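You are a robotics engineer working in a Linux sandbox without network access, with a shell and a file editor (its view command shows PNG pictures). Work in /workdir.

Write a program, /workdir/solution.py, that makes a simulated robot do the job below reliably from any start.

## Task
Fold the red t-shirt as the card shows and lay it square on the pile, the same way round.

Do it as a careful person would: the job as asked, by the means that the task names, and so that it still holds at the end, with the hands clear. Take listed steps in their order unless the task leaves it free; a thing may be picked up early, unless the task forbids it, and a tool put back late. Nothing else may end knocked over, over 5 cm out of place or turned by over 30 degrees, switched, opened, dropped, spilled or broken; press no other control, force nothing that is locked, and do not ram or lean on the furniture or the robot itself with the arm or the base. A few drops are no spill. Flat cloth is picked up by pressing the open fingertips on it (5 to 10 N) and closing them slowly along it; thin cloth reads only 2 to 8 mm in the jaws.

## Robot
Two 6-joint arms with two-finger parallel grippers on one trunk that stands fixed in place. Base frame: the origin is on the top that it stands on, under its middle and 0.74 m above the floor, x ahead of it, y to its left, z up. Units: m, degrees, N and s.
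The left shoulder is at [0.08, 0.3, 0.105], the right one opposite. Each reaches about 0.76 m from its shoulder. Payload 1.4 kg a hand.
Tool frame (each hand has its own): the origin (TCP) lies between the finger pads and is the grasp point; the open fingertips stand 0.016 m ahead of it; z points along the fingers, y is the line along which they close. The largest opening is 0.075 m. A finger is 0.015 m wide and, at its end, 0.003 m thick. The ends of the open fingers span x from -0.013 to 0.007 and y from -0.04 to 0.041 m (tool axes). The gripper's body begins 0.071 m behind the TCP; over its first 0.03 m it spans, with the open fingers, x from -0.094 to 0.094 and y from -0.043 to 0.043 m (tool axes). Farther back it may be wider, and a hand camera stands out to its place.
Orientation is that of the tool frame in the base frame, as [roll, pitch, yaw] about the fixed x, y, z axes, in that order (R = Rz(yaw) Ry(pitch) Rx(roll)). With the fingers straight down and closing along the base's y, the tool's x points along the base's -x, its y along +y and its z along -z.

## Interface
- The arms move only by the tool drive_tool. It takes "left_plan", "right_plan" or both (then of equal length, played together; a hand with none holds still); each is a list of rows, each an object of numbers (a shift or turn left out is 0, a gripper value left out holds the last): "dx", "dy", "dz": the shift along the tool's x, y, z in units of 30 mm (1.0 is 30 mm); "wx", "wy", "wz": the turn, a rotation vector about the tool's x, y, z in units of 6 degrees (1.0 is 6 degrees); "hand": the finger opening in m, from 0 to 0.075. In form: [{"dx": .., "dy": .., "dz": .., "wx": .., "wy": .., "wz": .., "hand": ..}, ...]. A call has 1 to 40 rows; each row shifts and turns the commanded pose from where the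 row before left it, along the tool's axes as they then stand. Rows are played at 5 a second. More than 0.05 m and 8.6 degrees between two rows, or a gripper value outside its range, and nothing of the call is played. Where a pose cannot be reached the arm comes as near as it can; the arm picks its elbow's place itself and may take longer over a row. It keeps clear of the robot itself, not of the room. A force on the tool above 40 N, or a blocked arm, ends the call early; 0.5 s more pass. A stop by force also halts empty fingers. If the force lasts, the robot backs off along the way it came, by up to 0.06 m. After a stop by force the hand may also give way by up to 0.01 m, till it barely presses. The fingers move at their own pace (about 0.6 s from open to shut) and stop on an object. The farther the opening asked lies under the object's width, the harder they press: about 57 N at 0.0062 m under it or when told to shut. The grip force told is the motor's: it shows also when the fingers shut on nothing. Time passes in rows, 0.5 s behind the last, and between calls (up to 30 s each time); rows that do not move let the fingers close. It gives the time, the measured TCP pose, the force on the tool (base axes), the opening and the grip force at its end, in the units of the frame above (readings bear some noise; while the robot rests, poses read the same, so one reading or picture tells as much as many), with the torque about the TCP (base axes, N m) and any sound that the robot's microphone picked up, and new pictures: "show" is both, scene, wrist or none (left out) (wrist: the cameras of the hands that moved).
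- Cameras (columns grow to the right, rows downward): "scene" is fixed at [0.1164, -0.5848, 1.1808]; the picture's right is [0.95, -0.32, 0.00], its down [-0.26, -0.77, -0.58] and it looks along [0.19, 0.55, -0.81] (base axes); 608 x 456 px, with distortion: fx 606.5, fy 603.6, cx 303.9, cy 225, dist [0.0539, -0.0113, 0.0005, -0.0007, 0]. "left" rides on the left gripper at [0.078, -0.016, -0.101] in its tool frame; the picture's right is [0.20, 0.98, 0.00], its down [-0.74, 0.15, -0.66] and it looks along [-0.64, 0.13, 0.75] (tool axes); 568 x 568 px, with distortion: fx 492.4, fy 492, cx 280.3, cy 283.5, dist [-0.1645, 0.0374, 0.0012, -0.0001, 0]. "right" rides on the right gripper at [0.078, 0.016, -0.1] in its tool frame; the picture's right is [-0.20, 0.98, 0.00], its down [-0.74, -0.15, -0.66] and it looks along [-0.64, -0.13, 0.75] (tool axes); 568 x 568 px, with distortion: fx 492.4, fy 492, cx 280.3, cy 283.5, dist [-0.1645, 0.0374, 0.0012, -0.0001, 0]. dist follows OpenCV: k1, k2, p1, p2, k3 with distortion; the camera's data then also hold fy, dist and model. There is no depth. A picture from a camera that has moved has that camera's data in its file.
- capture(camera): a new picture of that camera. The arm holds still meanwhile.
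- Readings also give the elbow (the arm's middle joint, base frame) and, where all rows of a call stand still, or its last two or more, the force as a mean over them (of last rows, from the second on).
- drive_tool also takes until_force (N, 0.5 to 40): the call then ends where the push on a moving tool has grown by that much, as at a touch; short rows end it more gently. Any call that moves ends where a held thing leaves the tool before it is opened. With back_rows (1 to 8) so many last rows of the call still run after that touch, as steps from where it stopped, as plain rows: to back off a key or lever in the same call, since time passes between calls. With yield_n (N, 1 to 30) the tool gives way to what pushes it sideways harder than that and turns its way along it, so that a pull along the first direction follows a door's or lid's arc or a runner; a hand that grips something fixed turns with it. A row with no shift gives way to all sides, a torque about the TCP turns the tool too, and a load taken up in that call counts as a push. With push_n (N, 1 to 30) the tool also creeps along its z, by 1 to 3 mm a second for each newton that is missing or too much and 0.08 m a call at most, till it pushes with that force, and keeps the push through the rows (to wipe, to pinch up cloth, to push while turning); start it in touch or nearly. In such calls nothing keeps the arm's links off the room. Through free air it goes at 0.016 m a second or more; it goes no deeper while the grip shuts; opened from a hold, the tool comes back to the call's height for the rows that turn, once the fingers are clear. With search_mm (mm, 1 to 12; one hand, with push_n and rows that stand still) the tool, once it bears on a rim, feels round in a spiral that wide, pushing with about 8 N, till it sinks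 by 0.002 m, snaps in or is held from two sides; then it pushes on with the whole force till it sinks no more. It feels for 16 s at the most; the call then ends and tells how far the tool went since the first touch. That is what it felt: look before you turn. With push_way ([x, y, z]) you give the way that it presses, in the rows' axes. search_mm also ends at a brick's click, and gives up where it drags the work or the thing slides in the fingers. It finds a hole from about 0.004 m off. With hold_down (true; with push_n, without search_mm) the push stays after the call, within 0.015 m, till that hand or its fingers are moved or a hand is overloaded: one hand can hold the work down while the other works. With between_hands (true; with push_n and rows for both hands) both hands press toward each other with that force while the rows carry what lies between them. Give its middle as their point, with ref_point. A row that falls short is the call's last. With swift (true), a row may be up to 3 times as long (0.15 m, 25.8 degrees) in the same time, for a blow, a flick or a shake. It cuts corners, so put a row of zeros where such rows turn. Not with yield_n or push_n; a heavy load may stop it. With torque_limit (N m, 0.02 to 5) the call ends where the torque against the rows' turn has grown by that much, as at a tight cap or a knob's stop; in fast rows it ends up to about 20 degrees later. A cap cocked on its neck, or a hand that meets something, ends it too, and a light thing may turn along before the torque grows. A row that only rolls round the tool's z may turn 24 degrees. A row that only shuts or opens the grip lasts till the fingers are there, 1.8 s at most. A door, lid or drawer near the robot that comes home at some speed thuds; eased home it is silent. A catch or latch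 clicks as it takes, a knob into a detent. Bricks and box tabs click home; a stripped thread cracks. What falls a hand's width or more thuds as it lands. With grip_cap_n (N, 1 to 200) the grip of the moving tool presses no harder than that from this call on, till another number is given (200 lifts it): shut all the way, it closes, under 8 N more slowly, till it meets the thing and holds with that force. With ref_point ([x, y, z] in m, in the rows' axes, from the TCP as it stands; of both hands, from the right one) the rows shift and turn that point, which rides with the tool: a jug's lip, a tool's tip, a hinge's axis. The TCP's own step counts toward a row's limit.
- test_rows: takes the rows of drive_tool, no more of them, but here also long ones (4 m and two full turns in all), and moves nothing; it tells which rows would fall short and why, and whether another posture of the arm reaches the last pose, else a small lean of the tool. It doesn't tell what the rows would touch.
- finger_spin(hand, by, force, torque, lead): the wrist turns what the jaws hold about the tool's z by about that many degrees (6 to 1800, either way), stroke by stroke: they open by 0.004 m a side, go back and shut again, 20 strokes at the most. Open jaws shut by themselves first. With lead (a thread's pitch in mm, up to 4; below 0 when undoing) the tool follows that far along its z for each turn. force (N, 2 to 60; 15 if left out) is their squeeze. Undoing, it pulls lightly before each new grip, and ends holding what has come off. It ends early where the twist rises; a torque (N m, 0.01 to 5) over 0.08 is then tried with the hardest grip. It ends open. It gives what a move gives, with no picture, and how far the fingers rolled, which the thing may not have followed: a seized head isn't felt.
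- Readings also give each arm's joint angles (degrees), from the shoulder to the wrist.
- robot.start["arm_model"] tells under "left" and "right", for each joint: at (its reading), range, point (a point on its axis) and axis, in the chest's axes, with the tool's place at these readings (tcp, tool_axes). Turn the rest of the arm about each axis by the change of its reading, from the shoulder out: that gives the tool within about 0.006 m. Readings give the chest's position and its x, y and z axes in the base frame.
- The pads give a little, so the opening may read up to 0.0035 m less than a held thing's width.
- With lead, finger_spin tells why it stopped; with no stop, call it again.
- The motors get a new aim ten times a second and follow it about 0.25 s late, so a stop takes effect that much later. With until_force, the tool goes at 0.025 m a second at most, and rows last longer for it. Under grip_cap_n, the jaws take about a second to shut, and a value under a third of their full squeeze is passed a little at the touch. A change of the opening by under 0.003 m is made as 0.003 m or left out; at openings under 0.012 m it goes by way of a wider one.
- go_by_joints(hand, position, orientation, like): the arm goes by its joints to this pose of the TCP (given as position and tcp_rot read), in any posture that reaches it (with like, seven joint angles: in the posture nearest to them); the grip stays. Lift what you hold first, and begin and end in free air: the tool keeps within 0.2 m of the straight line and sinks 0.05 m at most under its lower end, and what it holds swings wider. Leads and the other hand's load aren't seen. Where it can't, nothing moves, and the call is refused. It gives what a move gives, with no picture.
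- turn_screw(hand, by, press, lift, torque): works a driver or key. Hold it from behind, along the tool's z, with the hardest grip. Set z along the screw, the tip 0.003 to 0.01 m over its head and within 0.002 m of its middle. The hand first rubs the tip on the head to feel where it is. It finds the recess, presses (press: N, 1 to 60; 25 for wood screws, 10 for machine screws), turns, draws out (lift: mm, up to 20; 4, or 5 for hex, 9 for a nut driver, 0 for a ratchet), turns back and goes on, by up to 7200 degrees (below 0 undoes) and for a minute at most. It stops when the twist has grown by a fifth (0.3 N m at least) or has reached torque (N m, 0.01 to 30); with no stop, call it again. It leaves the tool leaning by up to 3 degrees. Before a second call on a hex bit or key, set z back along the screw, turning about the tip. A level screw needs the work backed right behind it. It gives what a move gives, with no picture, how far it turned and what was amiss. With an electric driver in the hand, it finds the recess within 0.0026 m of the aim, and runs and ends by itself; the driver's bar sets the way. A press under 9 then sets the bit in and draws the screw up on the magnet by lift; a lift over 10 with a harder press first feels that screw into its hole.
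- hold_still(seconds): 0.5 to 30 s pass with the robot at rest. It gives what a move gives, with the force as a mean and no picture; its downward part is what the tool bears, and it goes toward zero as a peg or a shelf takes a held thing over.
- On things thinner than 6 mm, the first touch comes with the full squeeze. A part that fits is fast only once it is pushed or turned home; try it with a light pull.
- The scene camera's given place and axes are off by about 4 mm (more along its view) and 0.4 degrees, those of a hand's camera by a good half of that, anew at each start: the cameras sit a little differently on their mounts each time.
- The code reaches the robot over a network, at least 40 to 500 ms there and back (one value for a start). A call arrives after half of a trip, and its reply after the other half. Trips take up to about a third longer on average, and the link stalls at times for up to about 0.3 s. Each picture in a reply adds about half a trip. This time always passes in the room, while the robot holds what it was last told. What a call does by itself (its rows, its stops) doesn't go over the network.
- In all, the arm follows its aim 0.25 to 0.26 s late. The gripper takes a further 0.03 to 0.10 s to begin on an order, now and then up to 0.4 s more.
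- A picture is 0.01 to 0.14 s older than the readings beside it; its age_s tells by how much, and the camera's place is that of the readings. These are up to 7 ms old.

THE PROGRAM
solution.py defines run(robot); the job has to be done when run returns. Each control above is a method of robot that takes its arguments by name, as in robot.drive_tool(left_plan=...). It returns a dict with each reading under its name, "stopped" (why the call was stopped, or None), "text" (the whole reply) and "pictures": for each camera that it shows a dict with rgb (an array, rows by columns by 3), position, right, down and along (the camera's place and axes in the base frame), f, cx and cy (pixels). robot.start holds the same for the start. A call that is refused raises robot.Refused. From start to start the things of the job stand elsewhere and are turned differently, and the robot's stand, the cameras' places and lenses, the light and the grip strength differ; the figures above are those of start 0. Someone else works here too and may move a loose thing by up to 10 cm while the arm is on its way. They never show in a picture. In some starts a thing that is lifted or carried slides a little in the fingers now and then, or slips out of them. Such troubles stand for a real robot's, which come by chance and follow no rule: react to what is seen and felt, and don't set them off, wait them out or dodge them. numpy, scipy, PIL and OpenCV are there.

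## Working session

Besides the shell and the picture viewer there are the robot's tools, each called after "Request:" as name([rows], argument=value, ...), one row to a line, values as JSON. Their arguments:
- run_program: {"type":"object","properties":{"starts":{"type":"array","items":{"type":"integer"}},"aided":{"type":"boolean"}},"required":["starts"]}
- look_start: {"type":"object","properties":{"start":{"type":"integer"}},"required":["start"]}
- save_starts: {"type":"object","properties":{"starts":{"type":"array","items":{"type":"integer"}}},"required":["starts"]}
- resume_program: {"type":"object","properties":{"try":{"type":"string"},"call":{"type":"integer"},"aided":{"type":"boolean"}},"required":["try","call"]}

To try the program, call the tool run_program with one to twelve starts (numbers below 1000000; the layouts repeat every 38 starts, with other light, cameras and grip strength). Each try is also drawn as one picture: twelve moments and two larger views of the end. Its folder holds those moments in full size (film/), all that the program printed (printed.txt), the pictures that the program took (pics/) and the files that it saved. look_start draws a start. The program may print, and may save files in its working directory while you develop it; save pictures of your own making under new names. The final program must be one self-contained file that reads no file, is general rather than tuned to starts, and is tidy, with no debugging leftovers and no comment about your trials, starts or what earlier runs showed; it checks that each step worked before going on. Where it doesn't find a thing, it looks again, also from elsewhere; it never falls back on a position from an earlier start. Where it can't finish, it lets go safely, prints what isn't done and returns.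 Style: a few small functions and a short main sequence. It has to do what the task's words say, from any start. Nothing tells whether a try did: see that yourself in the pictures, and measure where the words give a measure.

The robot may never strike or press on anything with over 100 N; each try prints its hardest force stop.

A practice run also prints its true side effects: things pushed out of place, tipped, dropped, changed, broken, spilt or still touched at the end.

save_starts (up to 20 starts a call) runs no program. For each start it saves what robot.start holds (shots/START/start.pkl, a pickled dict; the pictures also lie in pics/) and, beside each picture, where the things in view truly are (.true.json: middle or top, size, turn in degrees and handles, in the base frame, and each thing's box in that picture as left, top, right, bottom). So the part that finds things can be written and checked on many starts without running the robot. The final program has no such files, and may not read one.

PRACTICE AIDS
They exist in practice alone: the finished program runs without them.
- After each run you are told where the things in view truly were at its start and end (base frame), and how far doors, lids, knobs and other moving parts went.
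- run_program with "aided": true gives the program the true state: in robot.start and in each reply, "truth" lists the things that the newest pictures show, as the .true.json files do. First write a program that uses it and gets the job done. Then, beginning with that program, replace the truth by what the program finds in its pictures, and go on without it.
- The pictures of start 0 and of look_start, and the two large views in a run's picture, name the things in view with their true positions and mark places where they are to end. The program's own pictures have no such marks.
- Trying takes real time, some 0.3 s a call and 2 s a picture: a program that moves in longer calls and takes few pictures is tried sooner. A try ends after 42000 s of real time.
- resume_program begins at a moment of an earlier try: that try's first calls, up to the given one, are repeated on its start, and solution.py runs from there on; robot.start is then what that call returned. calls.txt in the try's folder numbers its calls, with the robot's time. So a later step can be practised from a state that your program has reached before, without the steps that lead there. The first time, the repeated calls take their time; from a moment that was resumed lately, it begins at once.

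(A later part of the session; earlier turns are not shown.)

View /workdir/tmp/t.png

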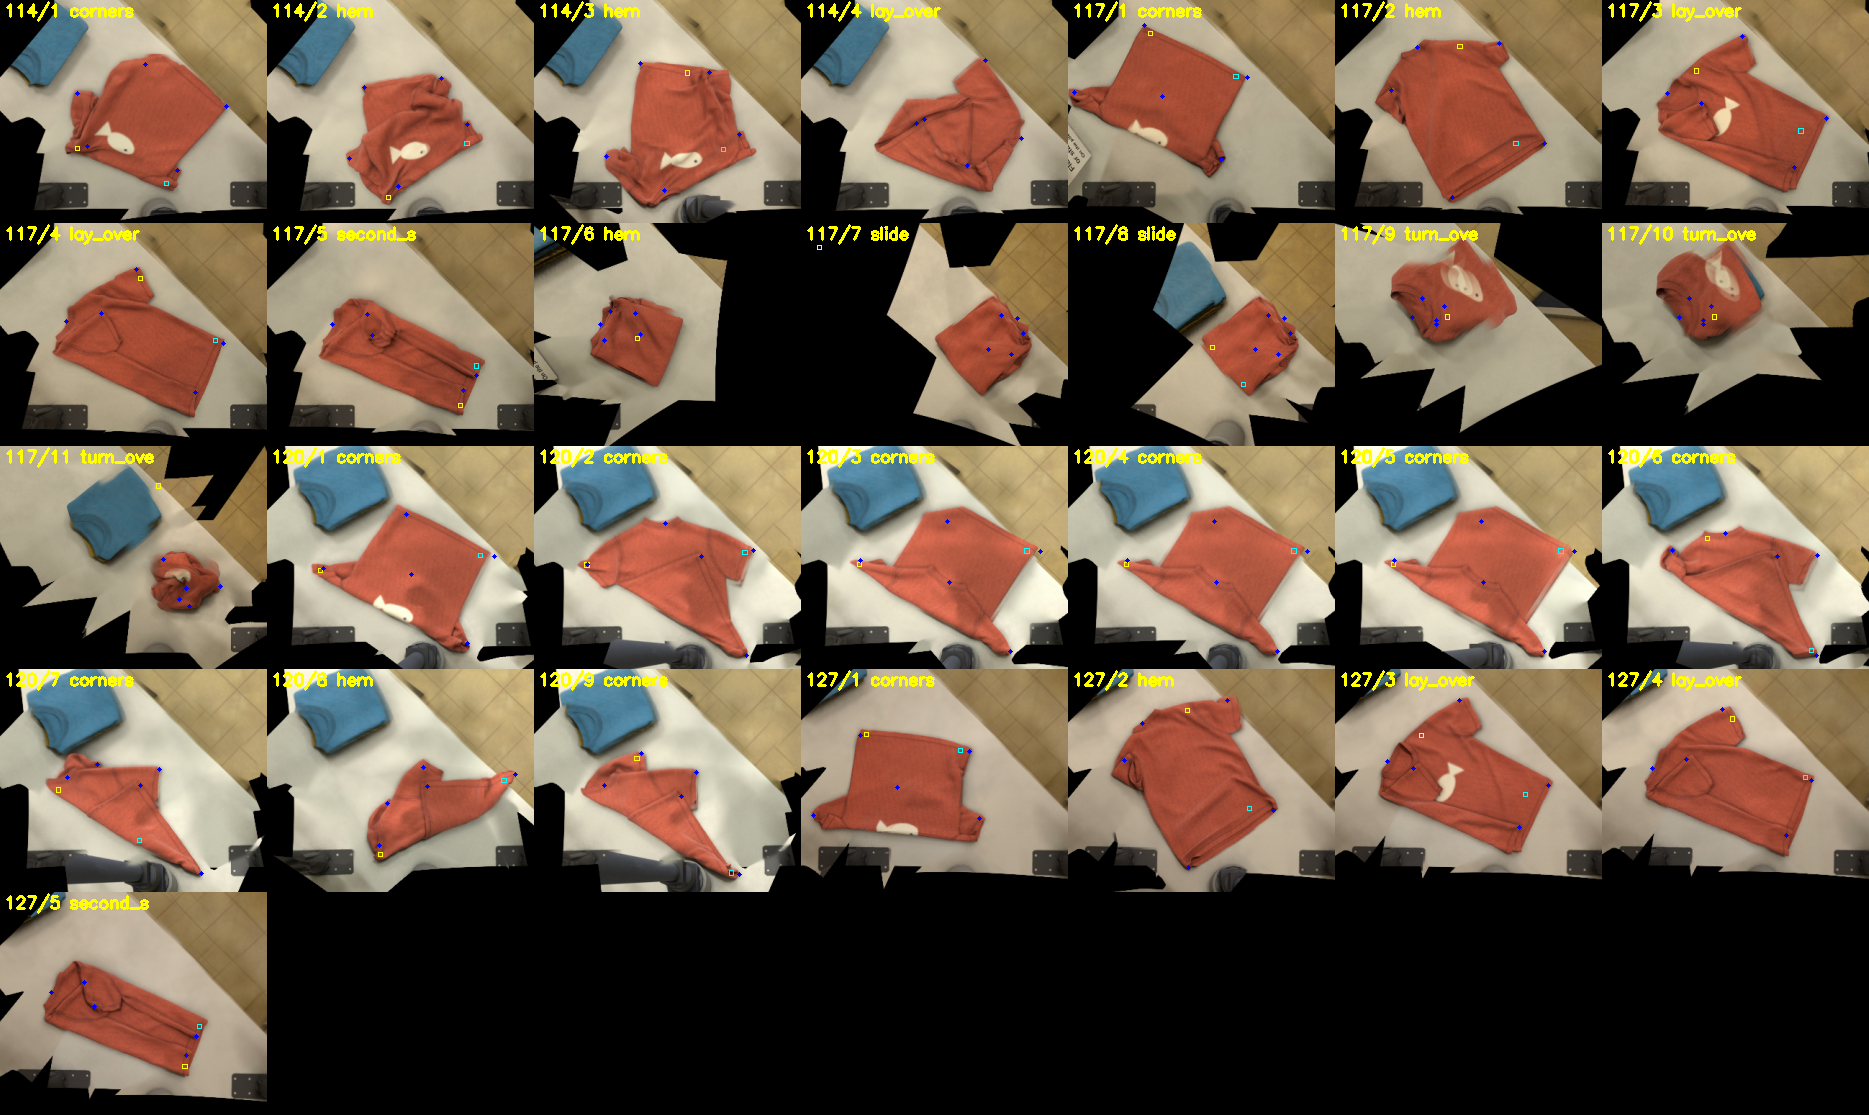

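```bash
cd /workdir/dev; wc -l parts/*.py; ls; ls /workdir; ls /workdir/runs 2>/dev/null | tail -20
```

```text
  395 parts/a_base.py
  125 parts/b_cal.py
  171 parts/c_see.py
  110 parts/d_room.py
  174 parts/e_plan.py
  311 parts/f_shirt.py
  170 parts/g_moves.py
  261 parts/h_job.py
 1717 total
E3.py
E4.py
__pycache__
all4.sh
c10.py
c11.py
c12.py
c13.py
c4.py
c5.py
c6.py
c7.py
c8.py
c9.py
cal.py
cal2.py
cal3.py
col.py
d1.py
d2.py
d3.py
dry.py
ed.py
edges.py
ev.py
ex.py
fake.py
fk2.py
fk3.py
fk4.py
harness.py
hf.py
job.py
k3.py
kin.py
kin2.py
lay.py
ld.py
lib.py
lv.py
m3.py
mot.py
mot2.py
old1
parts
place.py
plan.py
pr.py
pr2.py
rm.py
rp.py
rz.py
see.py
sq.py
sv.py
t1.py
t10.py
t11.py
t12.py
t13.py
t14.py
t15.py
t16.py
t17.py
t18.py
t19.py
t2.py
t20.py
t21.py
t22.py
t23.py
t24.py
t25.py
t26.py
t27.py
t28.py
t29.py
t3.py
t4.py
t5.py
t6.py
t7.py
t8.py
t9.py
tp.py
troom.py
tv.py
util.py
vw.py
x_end.py
x_full.py
x_half.py
x_log.py
x_percept.py
x_pile.py
x_res.py
x_short.py
dev
pics
runs
shots
solution.py
start0
tmp
028_start96
029_start96
030_start96
031_start87
032_start87
033_start87
034_start87
035_start114
035_start117
035_start120
035_start121
035_start125
035_start127
035_start130
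035_start133
035_start134
035_start142
035_start148
035_start151
928_start96
```

```bash
cd /workdir/dev; cat parts/a_base.py parts/b_cal.py
```

```text
"""Fold the red t-shirt as the card shows and lay it square on the pile, the same way round.

Units are metres and degrees. A pose on the table is (x, y, angle). A shirt's frame has its origin in the middle
of the neck line and its x axis from the hem to the collar; a folded shirt's origin is its middle.
"""
import re
from contextlib import contextmanager, suppress
from dataclasses import dataclass

import cv2
import numpy as np
from scipy import ndimage
from scipy.spatial import cKDTree
from scipy.spatial.transform import Rotation

UP = np.array([0, 0, 1.0])
ATTEMPTS = 6


class Failed(Exception):
    """A step did not leave the shirt as it should."""


class Missed(Failed):
    """A step did not get hold of the shirt, which still lies as it did."""


# ---------------------------------------------------------------------------------------------------- geometry

def vec(x, y=0.0, z=0.0):
    return np.array([x, y, z], float)


def dot(a, b):
    return (a * b).sum(-1)


def norm(v):
    return np.linalg.norm(v, axis=-1)


def unit(v):
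    return v / np.maximum(norm(v), 1e-9)[..., None]


def level(v):
    return v * [1, 1, 0]


def wrap(angle):
    return (angle + 180) % 360 - 180


def toward(angle):
    a = np.radians(angle)
    return np.stack([np.cos(a), np.sin(a), np.zeros_like(a)], -1)


def bearing(v):
    return np.degrees(np.arctan2(v[..., 1], v[..., 0]))


def turn(axis, angle=1.0):
    v = np.asarray(axis) * np.radians(angle)[..., None]
    return Rotation.from_rotvec(v.reshape(-1, 3)).as_matrix().reshape(v.shape[:-1] + (3, 3))


def put(pose, points):
    """Points given in the frame of a pose (or of many poses), in the base frame."""
    p = np.asarray(points, float)
    g = np.reshape(pose, np.shape(pose)[:-1] + (1,) * (p.ndim - 1) + (3,))
    c, s = np.cos(np.radians(g[..., 2])), np.sin(np.radians(g[..., 2]))
    x, y = g[..., 0] + c * p[..., 0] - s * p[..., 1], g[..., 1] + s * p[..., 0] + c * p[..., 1]
    return np.stack([x, y, 0 * x + (p[..., 2] if p.shape[-1] == 3 else 0)], -1)


def local(pose, points):
    """Points of the base frame, in the frame of a pose."""
    return put((0, 0, -pose[2]), points[..., :2] - pose[:2])


def shifted(pose, x, y=0.0, angle=0.0):
    return np.r_[put(pose, (x, y))[:2], wrap(pose[2] + angle)]


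def off_line(p, a, b):
    """Distance of p from the segment ab."""
    d = b - a
    return norm(p - a - d * np.clip(dot(p - a, d) / (dot(d, d) + 1e-9), 0, 1)[..., None])


def excess(x, scale):
    """A cost that is nil up to zero and rises steeply past scale."""
    return (np.maximum(x, 0) / scale) ** 3


def grid(*axes):
    return np.stack(np.meshgrid(*axes), -1).reshape(-1, len(axes)).astype(float)


# -------------------------------------------------------------------------------------------------- kinematics

HANDS = ("left", "right")
SIDE = {"left": 1, "right": -1}
BASE = {hand: vec(0.06, 0.3 * SIDE[hand], 0.105) for hand in HANDS}
UPPER_ARM, FOREARM, CRANK = 0.264, 0.2522, 13.76
LOW, HIGH = np.array([-145, -37, 14, -88, -88, -118.0]), np.array([145, 118, 175, 88, 88, 118.0])
TIP = vec(-0.003, 0, 0.016)
HAND_BALLS = np.array([(0, y, -0.016, 0.015) for y in (-0.025, 0.025)]
                      + [(-0.007, y, -0.056, 0.025) for y in (-0.025, 0.025)]
                      + [(x, y, -0.101, 0.02) for x in (-0.075, -0.027, 0.023, 0.081) for y in (-0.025, 0.025)]
                      + [(0.085, 0, -0.121, 0.03), (-0.041, 0, -0.141, 0.035), (-0.041, 0, -0.181, 0.035)])
RADII = np.array([0.02, 0.02, 0.027, 0.027] + [0.02] * 4 + [0.016] * 4 + [0.025, 0.033, 0.037]
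                 + [0.04, 0.035, 0.05, 0.042, 0.04, 0.04, 0.042, 0.056, 0.04, 0.04, 0.042, 0.055, 0.045])


def tool(yaw, tilt=0.0):
    """Orientation with the fingers down, closing across yaw and tilted toward it."""
    return turn(UP, yaw) @ turn([0, -1, 0], tilt) @ np.diag([-1.0, 1, -1])


def chain(hand, q):
    """Fingertip place, tool axes, and (shoulder, elbow, forearm end, wrist, wrist axis, elbow axis)."""
    out, across = toward(q[..., 0]), toward(q[..., 0] + 90)
    _, lift, bend, pitch, swing, roll = np.moveaxis(np.radians(q), -1, 0)[..., None]

    def link(angle):
        return np.sin(angle) * out + np.cos(angle) * UP

    slope = lift + bend + pitch
    shoulder = BASE[hand] + 0.02 * out
    elbow = shoulder + UPPER_ARM * link(lift)
    end = elbow + FOREARM * link(lift + bend - np.radians(CRANK))
    wrist, normal = end + 0.075 * link(slope), link(slope + np.pi / 2)
    z = np.cos(swing) * link(slope) + np.sin(swing) * across
    x = np.cos(roll) * normal + np.sin(roll) * np.cross(z, normal)
    axes = np.stack([x, np.cross(z, x), z], -1)
    return wrist + 0.181 * z + 0.041 * x, axes, (shoulder, elbow, end, wrist, normal, across)


def joints_for(hand, tip, axes, offset=0.0):
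    """Joint angles for a fingertip pose, and their margin to the arm's limits."""
    x, z = axes[..., 0], axes[..., 2]
    wrist = tip - 0.181 * z - 0.041 * x - BASE[hand]
    out, across = toward(bearing(wrist)), toward(bearing(wrist) + 90)
    slope = (np.arctan2(dot(z, out), z[..., 2]) + 0.4 * np.pi) % (2 * np.pi) - 0.4 * np.pi
    normal = np.cos(slope)[..., None] * out - np.sin(slope)[..., None] * UP
    u, v = dot(wrist, out) - 0.02 - 0.075 * np.sin(slope), wrist[..., 2] - 0.075 * np.cos(slope)
    knee = np.arccos(np.clip((u * u + v * v - UPPER_ARM ** 2 - FOREARM ** 2) / (2 * UPPER_ARM * FOREARM), -1, 1))
    lift = np.arctan2(u, v) - np.arctan2(FOREARM * np.sin(knee), UPPER_ARM + FOREARM * np.cos(knee))
    bend = knee + np.radians(CRANK)
    swing = np.arcsin(np.clip(dot(z, across), -1, 1))
    roll = np.arctan2(dot(np.cross(normal, x), z), dot(normal, x))
    q = np.degrees(np.stack([np.radians(bearing(wrist)), lift, bend, slope - lift - bend, swing, roll], -1))
    margin = np.minimum(q - offset - LOW, HIGH - q + offset).min(-1)
    return q, np.minimum(margin, (UPPER_ARM + FOREARM - np.hypot(u, v)) * 500)


def reach(hand, tip, axes, offset=0.0):
    """Joint angles for a pose, with the tool tilted no more than the arm needs."""
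    tilts = np.array(sorted(np.arange(-40, 125.0), key=abs))
    q, margin = joints_for(hand, tip, turn(unit(np.cross(tip - BASE[hand], UP)), tilts) @ axes, offset)
    return q[np.argmax(np.minimum(margin, 4))]


def balls(hand, q):
    """Centres of the balls (see RADII) that cover the hand and the arm."""
    tip, axes, (shoulder, elbow, end, wrist, normal, _) = chain(hand, q)
    arm = ([wrist - 0.065 * normal, wrist - 0.05 * normal + (end - wrist) * 2 / 3]
           + [end + (elbow - end) * f for f in np.linspace(0, 1, 6)]
           + [shoulder + (elbow - shoulder) * f for f in (0.75, 0.5, 0.25, 0)] + [BASE[hand] - 0.06 * UP + 0 * tip])
    held = tip[..., None, :] + HAND_BALLS[:, :3] @ np.swapaxes(axes, -1, -2)
    return np.concatenate([held, np.stack(arm, -2)], -2).astype(np.float32)


def gap(a, b):
    """Clearance between the balls of the two arms."""
    a, b = a[..., :26, :], b[..., :26, :]
    square = dot(a, a)[..., None] + dot(b, b)[..., None, :] - 2 * a @ np.swapaxes(b, -1, -2)
    return (np.sqrt(np.abs(square)) - RADII[:26, None] - RADII[:26]).min((-1, -2))


def own_gap(b):
    """Clearance of an arm's balls from the trunk, the arms' feet and its own upper arm."""
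    x, y, z = b[..., 0], np.abs(b[..., 1]), b[..., 2]
    trunk = np.minimum(np.hypot(x, y) - 0.016, np.sqrt(x * x + y * y + (z - 0.02) ** 2) - 0.066) - RADII
    feet = np.sqrt((x - 0.06) ** 2 + (y - np.clip(y, 0.23, 0.37)) ** 2 + z * z) - 0.056 - RADII
    arm = norm(b[..., :15, None, :] - b[..., None, -5:, :]) - RADII[:15, None] - RADII[-5:]
    return np.min([trunk.min(-1), feet[..., :15].min(-1), arm.min((-1, -2))], 0)


def levers(hand, q, back=0.0):
    """Each joint's lever for a downward force at the fingertips, or a little back from them."""
    tip, axes, (shoulder, elbow, end, wrist, normal, across) = chain(hand, q)
    pivots = ((shoulder, UP), (shoulder, across), (elbow, across), (end, across), (wrist, -normal), (wrist, axes[:, 2]))
    point = tip + (wrist + 0.06 * axes[:, 2] - tip) * back
    return np.array([dot(np.cross(point - origin, -UP), axis) for origin, axis in pivots])


def sag(hand, q):
    """How far the joints give under the hand's weight, unseen by their motors."""
    return levers(hand, q, 1.0) * [0, 1.8 * np.sin(np.radians(q[0])) ** 2, 0, 3.6, 10.8, 0]


def posed(hand, q, errors):
    """True fingertip pose at the read joint angles q."""
    tip, axes, _ = chain(hand, q + errors[:6] + sag(hand, q))
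    return tip + vec(*errors[12:]), axes


# ------------------------------------------------------------------------------------------------------ motion

FRICTION = np.array([0.4, 0.9, 0.6, 0.6, 0.55, 0.45])
PLAY = np.array([0.14, 0.03, 0.03, 0.05, 0.07, 0.11])
STIFFNESS = np.array([80, 80, 80, 30, 10, 10.0])
PARKED = np.array([0, -35, 110, 75, 0, 0.0])


@dataclass
class Step:
    """goals gives each hand joint angles, a (tip, axes) pair to go to in a line, or None to stay.

    opening is one for all of these hands, or one for each.
    """
    goals: dict
    opening: float = None
    speed: float = 0.25
    spin: float = 80
    rows: int = 0
    press: float = 0


class Arms:
    """Drives both arms to true poses, making up for the joints' friction, give and calibration errors."""

    def __init__(self, robot):
        self.robot, self.reply, self.room, self.adrift = robot, robot.start, None, set()
        self.q, self.sent, self.way, self.push, self.unhidden = {}, {}, {}, {}, {}
        self.errors = {hand: np.zeros(14) for hand in HANDS}
        for hand in HANDS:
            self.sync(hand)

    def read(self, hand):
        return (np.delete(self.reply[hand + "_joint angles"], 2) - [0, 0, 0, 0, 90, 0]) * signs(hand)

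    def sync(self, hand):
        self.q[hand], self.way[hand], self.push[hand] = self.read(hand), np.zeros(6), 0.0
        self.sent[hand] = chain(hand, self.q[hand])[:2]

    def angles(self, hand):
        return self.read(hand) - PLAY * self.way[hand]

    def pose(self, hand):
        return posed(hand, self.angles(hand), self.errors[hand])

    def span(self):
        return norm(self.pose("left")[0] - self.pose("right")[0])

    def holds(self, hand):
        return 0.001 < self.reply[hand + "_opening"] and self.reply[hand + "_grasp_force"] > 5

    def solve(self, hand, tip, axes):
        q = reach(hand, tip - vec(*self.errors[hand][12:]), axes, self.errors[hand][:6])
        return q - self.errors[hand][:6] - sag(hand, q)

    def path(self, hand, goal):
        """Joint angles as a function of the share of the way to the goal."""
        q = self.q[hand]
        if not isinstance(goal, tuple):
            return lambda share: q + (np.clip(goal, LOW + 1, HIGH - 1) - q) * share
        tip, axes = posed(hand, q, self.errors[hand])
        end = posed(hand, self.solve(hand, *goal), self.errors[hand])[1]
        swing = Rotation.from_matrix(end @ axes.T).as_rotvec(degrees=True)
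        return lambda share: self.solve(hand, tip + (goal[0] - tip) * share, turn(swing, share) @ axes)

    def command(self, hand, q):
        """The pose to command so that the joints come to rest at q."""
        give = np.degrees(self.push[hand] * levers(hand, q) / STIFFNESS)
        return chain(hand, q + FRICTION * self.way[hand] + give)[:2]

    def aims(self, step, hands):
        """Yields, row by row, the pose and the opening that each hand is told during a step."""
        paths = {hand: self.path(hand, goal) for hand, goal in step.goals.items() if goal is not None}
        count = max([step.rows or rows_needed(hand, path, step) for hand, path in paths.items()], default=1)
        openings = dict(zip(step.goals, np.broadcast_to(step.opening, len(step.goals))))
        for i in range(count):
            for hand, path in paths.items():
                q = path((i + 1) / count)
                self.way[hand] = np.clip(self.way[hand] + (q - self.q[hand]) / 0.7, -1, 1)
                self.push[hand] += (step.press - self.push[hand]) / (count - i)
                self.q[hand] = q
            yield {hand: (*self.command(hand, self.q[hand]), openings.pop(hand, None)) for hand in hands}

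    def give_up(self, trouble):
        for hand in HANDS:
            self.sync(hand)
        self.adrift = set(HANDS)
        raise Failed(trouble)

    def play(self, aims, show):
        """Plays aims in one call, which a row that falls short ends; returns how many were played."""
        plans = {hand + "_plan": rows_for(self.sent[hand], [aim[hand] for aim in aims]) for hand in aims[0]}
        swift = any(too_long(row) for rows in plans.values() for row in rows)
        try:
            self.reply = self.robot.drive_tool(**plans, swift=swift, show=show)
        except self.robot.Refused as refusal:
            self.give_up(str(refusal))
        if self.reply["stopped"]:
            self.give_up(self.reply["stopped"])
        short = dict(re.findall(r"(left|right) hand out of reach.*?row (\d+)", self.reply["text"]))
        played = min(map(int, short.values()), default=len(aims))
        for hand, aim in aims[played - 1].items():
            self.sent[hand] = self.command(hand, self.read(hand)) if hand in short else aim[:2]
        self.adrift.update(short)
        return played

    def go(self, *steps, show="none"):
        """Plays the steps; raises Failed if the arms did not get to their end."""
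        hands = [hand for hand in HANDS if any(hand in step.goals for step in steps)]
        aims = [aim for step in steps for aim in self.aims(step, hands)]
        while aims:
            aims = aims[self.play(aims[:40], show):]
        if any(norm(chain(hand, self.q[hand])[0] - self.sent[hand][0]) > 0.05 for hand in self.adrift):
            self.give_up("a pose was out of reach")

    def anchor(self, hand):
        """Sets the hand's command anew, as rows only shift it."""
        tip, axes = self.sent[hand]
        like = np.insert(self.q[hand] * signs(hand) + [0, 0, 0, 0, 90, 0], 2, 0)
        with suppress(self.robot.Refused):
            self.reply = self.robot.go_by_joints(
                hand=hand, position=(tip - axes @ TIP).tolist(), like=like.tolist(),
                orientation=Rotation.from_matrix(axes).as_euler("xyz", degrees=True).tolist())
            self.adrift.remove(hand)

    def travel(self, goals, opening=None, show="none"):
        """Goes to joint angles, round the things of the room once that is known."""
        vias = [detours(self.room, self.q, goals)] if self.room else []
        self.go(*[Step(stage, opening) for stage in vias + [goals]], show=show)

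    def park(self, hands=HANDS):
        self.travel(dict.fromkeys(hands, PARKED), 0.075)
        for hand in sorted(self.adrift.intersection(hands)):
            self.anchor(hand)

    def view(self, hand):
        """The hand's newest picture with the camera's true place."""
        picture = self.reply["pictures"][hand]
        tip, axes = chain(hand, self.read(hand))[:2]
        camera = np.array([picture["right"], picture["down"], picture["along"]]).T
        return self.placed({**picture, "hand": hand, "q": self.angles(hand),
                            "mount": (axes.T @ (picture["position"] - tip), axes.T @ camera)})

    def placed(self, view):
        eye, axes = camera_pose(view, self.errors[view["hand"]])
        return {**view, "eye": eye, "axes": axes, "unhidden": self.unhidden.get(view["hand"])}

    def tour(self, hand, postures):
        """Takes a picture at each posture and parks the arm again."""
        views = []
        for q in postures:
            self.travel({hand: q}, show="wrist")
            views.append(self.view(hand))
        self.park([hand])
        return views


def signs(hand):
    return np.array([-SIDE[hand], 1, 1, 1, SIDE[hand], -SIDE[hand]])


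def rows_for(start, aims):
    """The rows of drive_tool that take a hand's command from its start through the aims."""
    rows = []
    for (tip, axes, *_), (new_tip, new_axes, opening) in zip([start] + aims, aims):
        shift = axes.T @ (new_tip - new_axes @ TIP - tip) + TIP
        numbers = np.r_[shift / 0.03, Rotation.from_matrix(axes.T @ new_axes).as_rotvec(degrees=True) / 6]
        rows.append(dict(zip(("dx", "dy", "dz", "wx", "wy", "wz"), numbers.tolist())))
        if opening is not None:
            rows[-1]["hand"] = float(opening)
    return rows


def rows_needed(hand, path, step):
    tips, axes, _ = chain(hand, np.array([path(share) for share in np.linspace(0, 1, 7)]))
    turns = np.degrees(Rotation.from_matrix(np.swapaxes(axes[:-1], 1, 2) @ axes[1:]).magnitude())
    seconds = 6 * max(norm(np.diff(tips, axis=0)).max() / step.speed, turns.max() / step.spin)
    return max(1, int(np.ceil(5 * seconds - 1e-6)))


def too_long(row):
    """Whether a row needs drive_tool's swift mode."""
    return bool(norm([row["dx"], row["dy"], row["dz"]]) > 1.65 or norm([row["wx"], row["wy"], row["wz"]]) > 1.41)


# ------------------------------------------------------------------------------------------------- calibration

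# Spread of an arm's errors: six joint offsets, the turn and the shift of its camera, the shift of its foot.
ERROR_SPREAD = np.array([0.5, 0.15, 0.15, 3, 2, 3] + [0.25] * 3 + [0.0015] * 3 + [0.008] * 2)
TABLE_VIEWS = np.array([[22, -15, 88, 76, -45, -110], [-5, -5, 85, 72, -45, -110], [-12, -25, 95, 78, -45, -110]])
ROOM_VIEWS = np.array([[-19, 3, 85, 66, -27, -80], [0, -15, 83, 78, -59, -100], [4, -13, 101, 76, -10, -90],
                       [14, -29, 95, 74, 14, -97], [7, -27, 86, 78, 11, -87], [14, -28, 83, 79, 34, -101],
                       [-25, -27, 103, 77, 51, -99]])


def mirrored(hand, postures):
    """Postures of the left arm, for either arm."""
    return postures * np.array([SIDE[hand], 1, 1, 1, SIDE[hand], SIDE[hand]], float)


def camera_pose(view, errors):
    tip, axes = posed(view["hand"], view["q"], errors)
    return tip + axes @ (view["mount"][0] + errors[9:12]), axes @ view["mount"][1] @ turn(errors[6:9])


def largest(mask, weight=1.0):
    """The connected part of a mask that has the most weight."""
    labels = ndimage.label(mask)[0]
    return (labels == np.bincount(labels.ravel(), (mask * weight).ravel()).argmax()) & mask


def unhidden(views):
    """The pixels of a hand's camera that its own dark fingers leave free."""
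    bright = np.percentile([cv2.blur(view["rgb"], (5, 5)).max(2) for view in views], 85, axis=0)
    bright[-1] = 0
    fingers = np.maximum.accumulate(largest(bright < 0.6 * np.median(bright[:len(bright) // 2])), 0)
    return cv2.dilate(fingers.astype(np.uint8), np.ones((13, 13))) == 0


def features(view):
    """Rays (in camera axes) and descriptors of a picture's marked spots."""
    grey = cv2.createCLAHE(3, (6, 6)).apply(cv2.GaussianBlur(view["rgb"][..., 0], (0, 0), 0.8))
    spots, marks = cv2.SIFT_create(1500, contrastThreshold=0.012).detectAndCompute(
        grey, 255 * view["unhidden"].astype(np.uint8))
    if len(spots) < 2:
        return np.ones((2, 3)), np.zeros((2, 128), np.float32)
    lens = np.array([[view["f"], 0, view["cx"]], [0, view["fy"], view["cy"]], [0, 0, 1]])
    rays = cv2.undistortPointsIter(np.array([[spot.pt] for spot in spots]), lens, np.array(view["dist"]),
                                   None, None, (3, 20, 1e-9))[:, 0]
    return np.c_[rays, np.ones(len(rays))], np.sqrt(marks / marks.sum(1, keepdims=True))


def matches(views):
    """For each pair of views, their numbers and the rays of the spots that both show."""
    found, pairs = [features(view) for view in views], []
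    for i, (rays, marks) in enumerate(found):
        for j, (other_rays, other_marks) in enumerate(found[:i]):
            likeness = marks @ other_marks.T
            best, second = likeness.argmax(1), np.partition(likeness, -2, 1)[:, -2]
            mutual = likeness.argmax(0)[best] == np.arange(len(best))
            good = mutual & (1 - likeness.max(1) < 0.6 * (1 - second))
            good &= norm(rays - other_rays[best]) > 0.01
            pairs.append((i, j, rays[good], other_rays[best[good]]))
    return pairs


def consistent(pairs):
    """A sample of the matches that agree on one camera motion per pair of views."""
    kept = []
    for i, j, a, b in pairs:
        if len(a) < 12:
            continue
        agree = cv2.findEssentialMat(a[:, :2], b[:, :2], np.eye(3), cv2.RANSAC, 0.999, 0.002)[1]
        if agree is not None and agree.sum() > max(11, len(a) / 2):
            kept += [(i, j, a[k], b[k]) for k in np.random.default_rng(0).permutation(np.flatnonzero(agree))[:50]]
    if len(kept) < 200:
        raise Failed("the cameras show too little to calibrate the arms")
    return [np.array(column) for column in zip(*kept)]


def fit_errors(views, pairs):
    """The arms' errors that make the rays of matched spots meet."""
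    i, j, a, b = consistent(pairs)

    def errors(scaled):
        return dict(zip(HANDS, scaled.reshape(2, -1) * ERROR_SPREAD))

    def misses(scaled):
        eyes, axes = map(np.array, zip(*[camera_pose(view, errors(scaled)[view["hand"]]) for view in views]))
        line, u, w = unit(eyes[j] - eyes[i]), dot(axes[i], a[:, None]), dot(axes[j], b[:, None])
        m, n = np.cross(line, u), np.cross(line, w)
        return dot(m, w) / np.sqrt(dot(m, m) + dot(n, n) + 1e-4) * views[0]["f"]

    scaled, eye = np.zeros(2 * len(ERROR_SPREAD)), np.eye(2 * len(ERROR_SPREAD))
    for round_ in range(10):
        miss = misses(scaled)
        weight = 0.4 / np.sqrt(1 + (miss / max(0.5, 8 / 2 ** round_)) ** 2)
        slopes = np.array([(misses(scaled + 1e-3 * e) - miss) * weight / 1e-3 for e in eye])
        scaled -= np.linalg.solve(slopes @ slopes.T + eye, slopes @ (miss * weight) + scaled)
    return errors(scaled)


def orbit(hand, centre):
    """Postures that show a thing on the table from several sides."""
    side, postures = SIDE[hand], []
    for swing, z, back, tilt in ((-70, .2, .07, 0), (-35, .15, .08, -10), (0, .2, .1, 0), (35, .15, .08, -10),
                                 (70, .2, .07, 0), (30, .2, .15, 20), (-30, .23, .15, 20)):
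        tip = centre - back * toward(bearing(centre - BASE[hand]) + side * swing)
        tip = vec(np.clip(tip[0], 0.19, 0.5), side * np.clip(side * tip[1], -0.15, 0.22), z)
        out = bearing(tip - BASE[hand])
        postures.append(reach(hand, tip, tool(out + np.clip(wrap(bearing(centre - tip) - out), -80, 80), tilt)))
    return postures


def calibrate(arms):
    """Looks round the room and at the shirt, learns the arms' errors, and returns the views and their matches."""
    views = []
    for hand in HANDS:
        views += arms.tour(hand, mirrored(hand, np.r_[TABLE_VIEWS, ROOM_VIEWS]))
        arms.unhidden[hand] = unhidden([view for view in views if view["hand"] == hand])
    centre = Shape([arms.placed(view) for view in views], is_red, 0.03, doubt=0.5).centre
    for hand in HANDS:
        views += arms.tour(hand, orbit(hand, centre))
        arms.unhidden[hand] = unhidden([view for view in views if view["hand"] == hand])
    views = [arms.placed(view) for view in views]
    pairs = matches(views)
    arms.errors = fit_errors(views, pairs)
    return [arms.placed(view) for view in views], pairs
```

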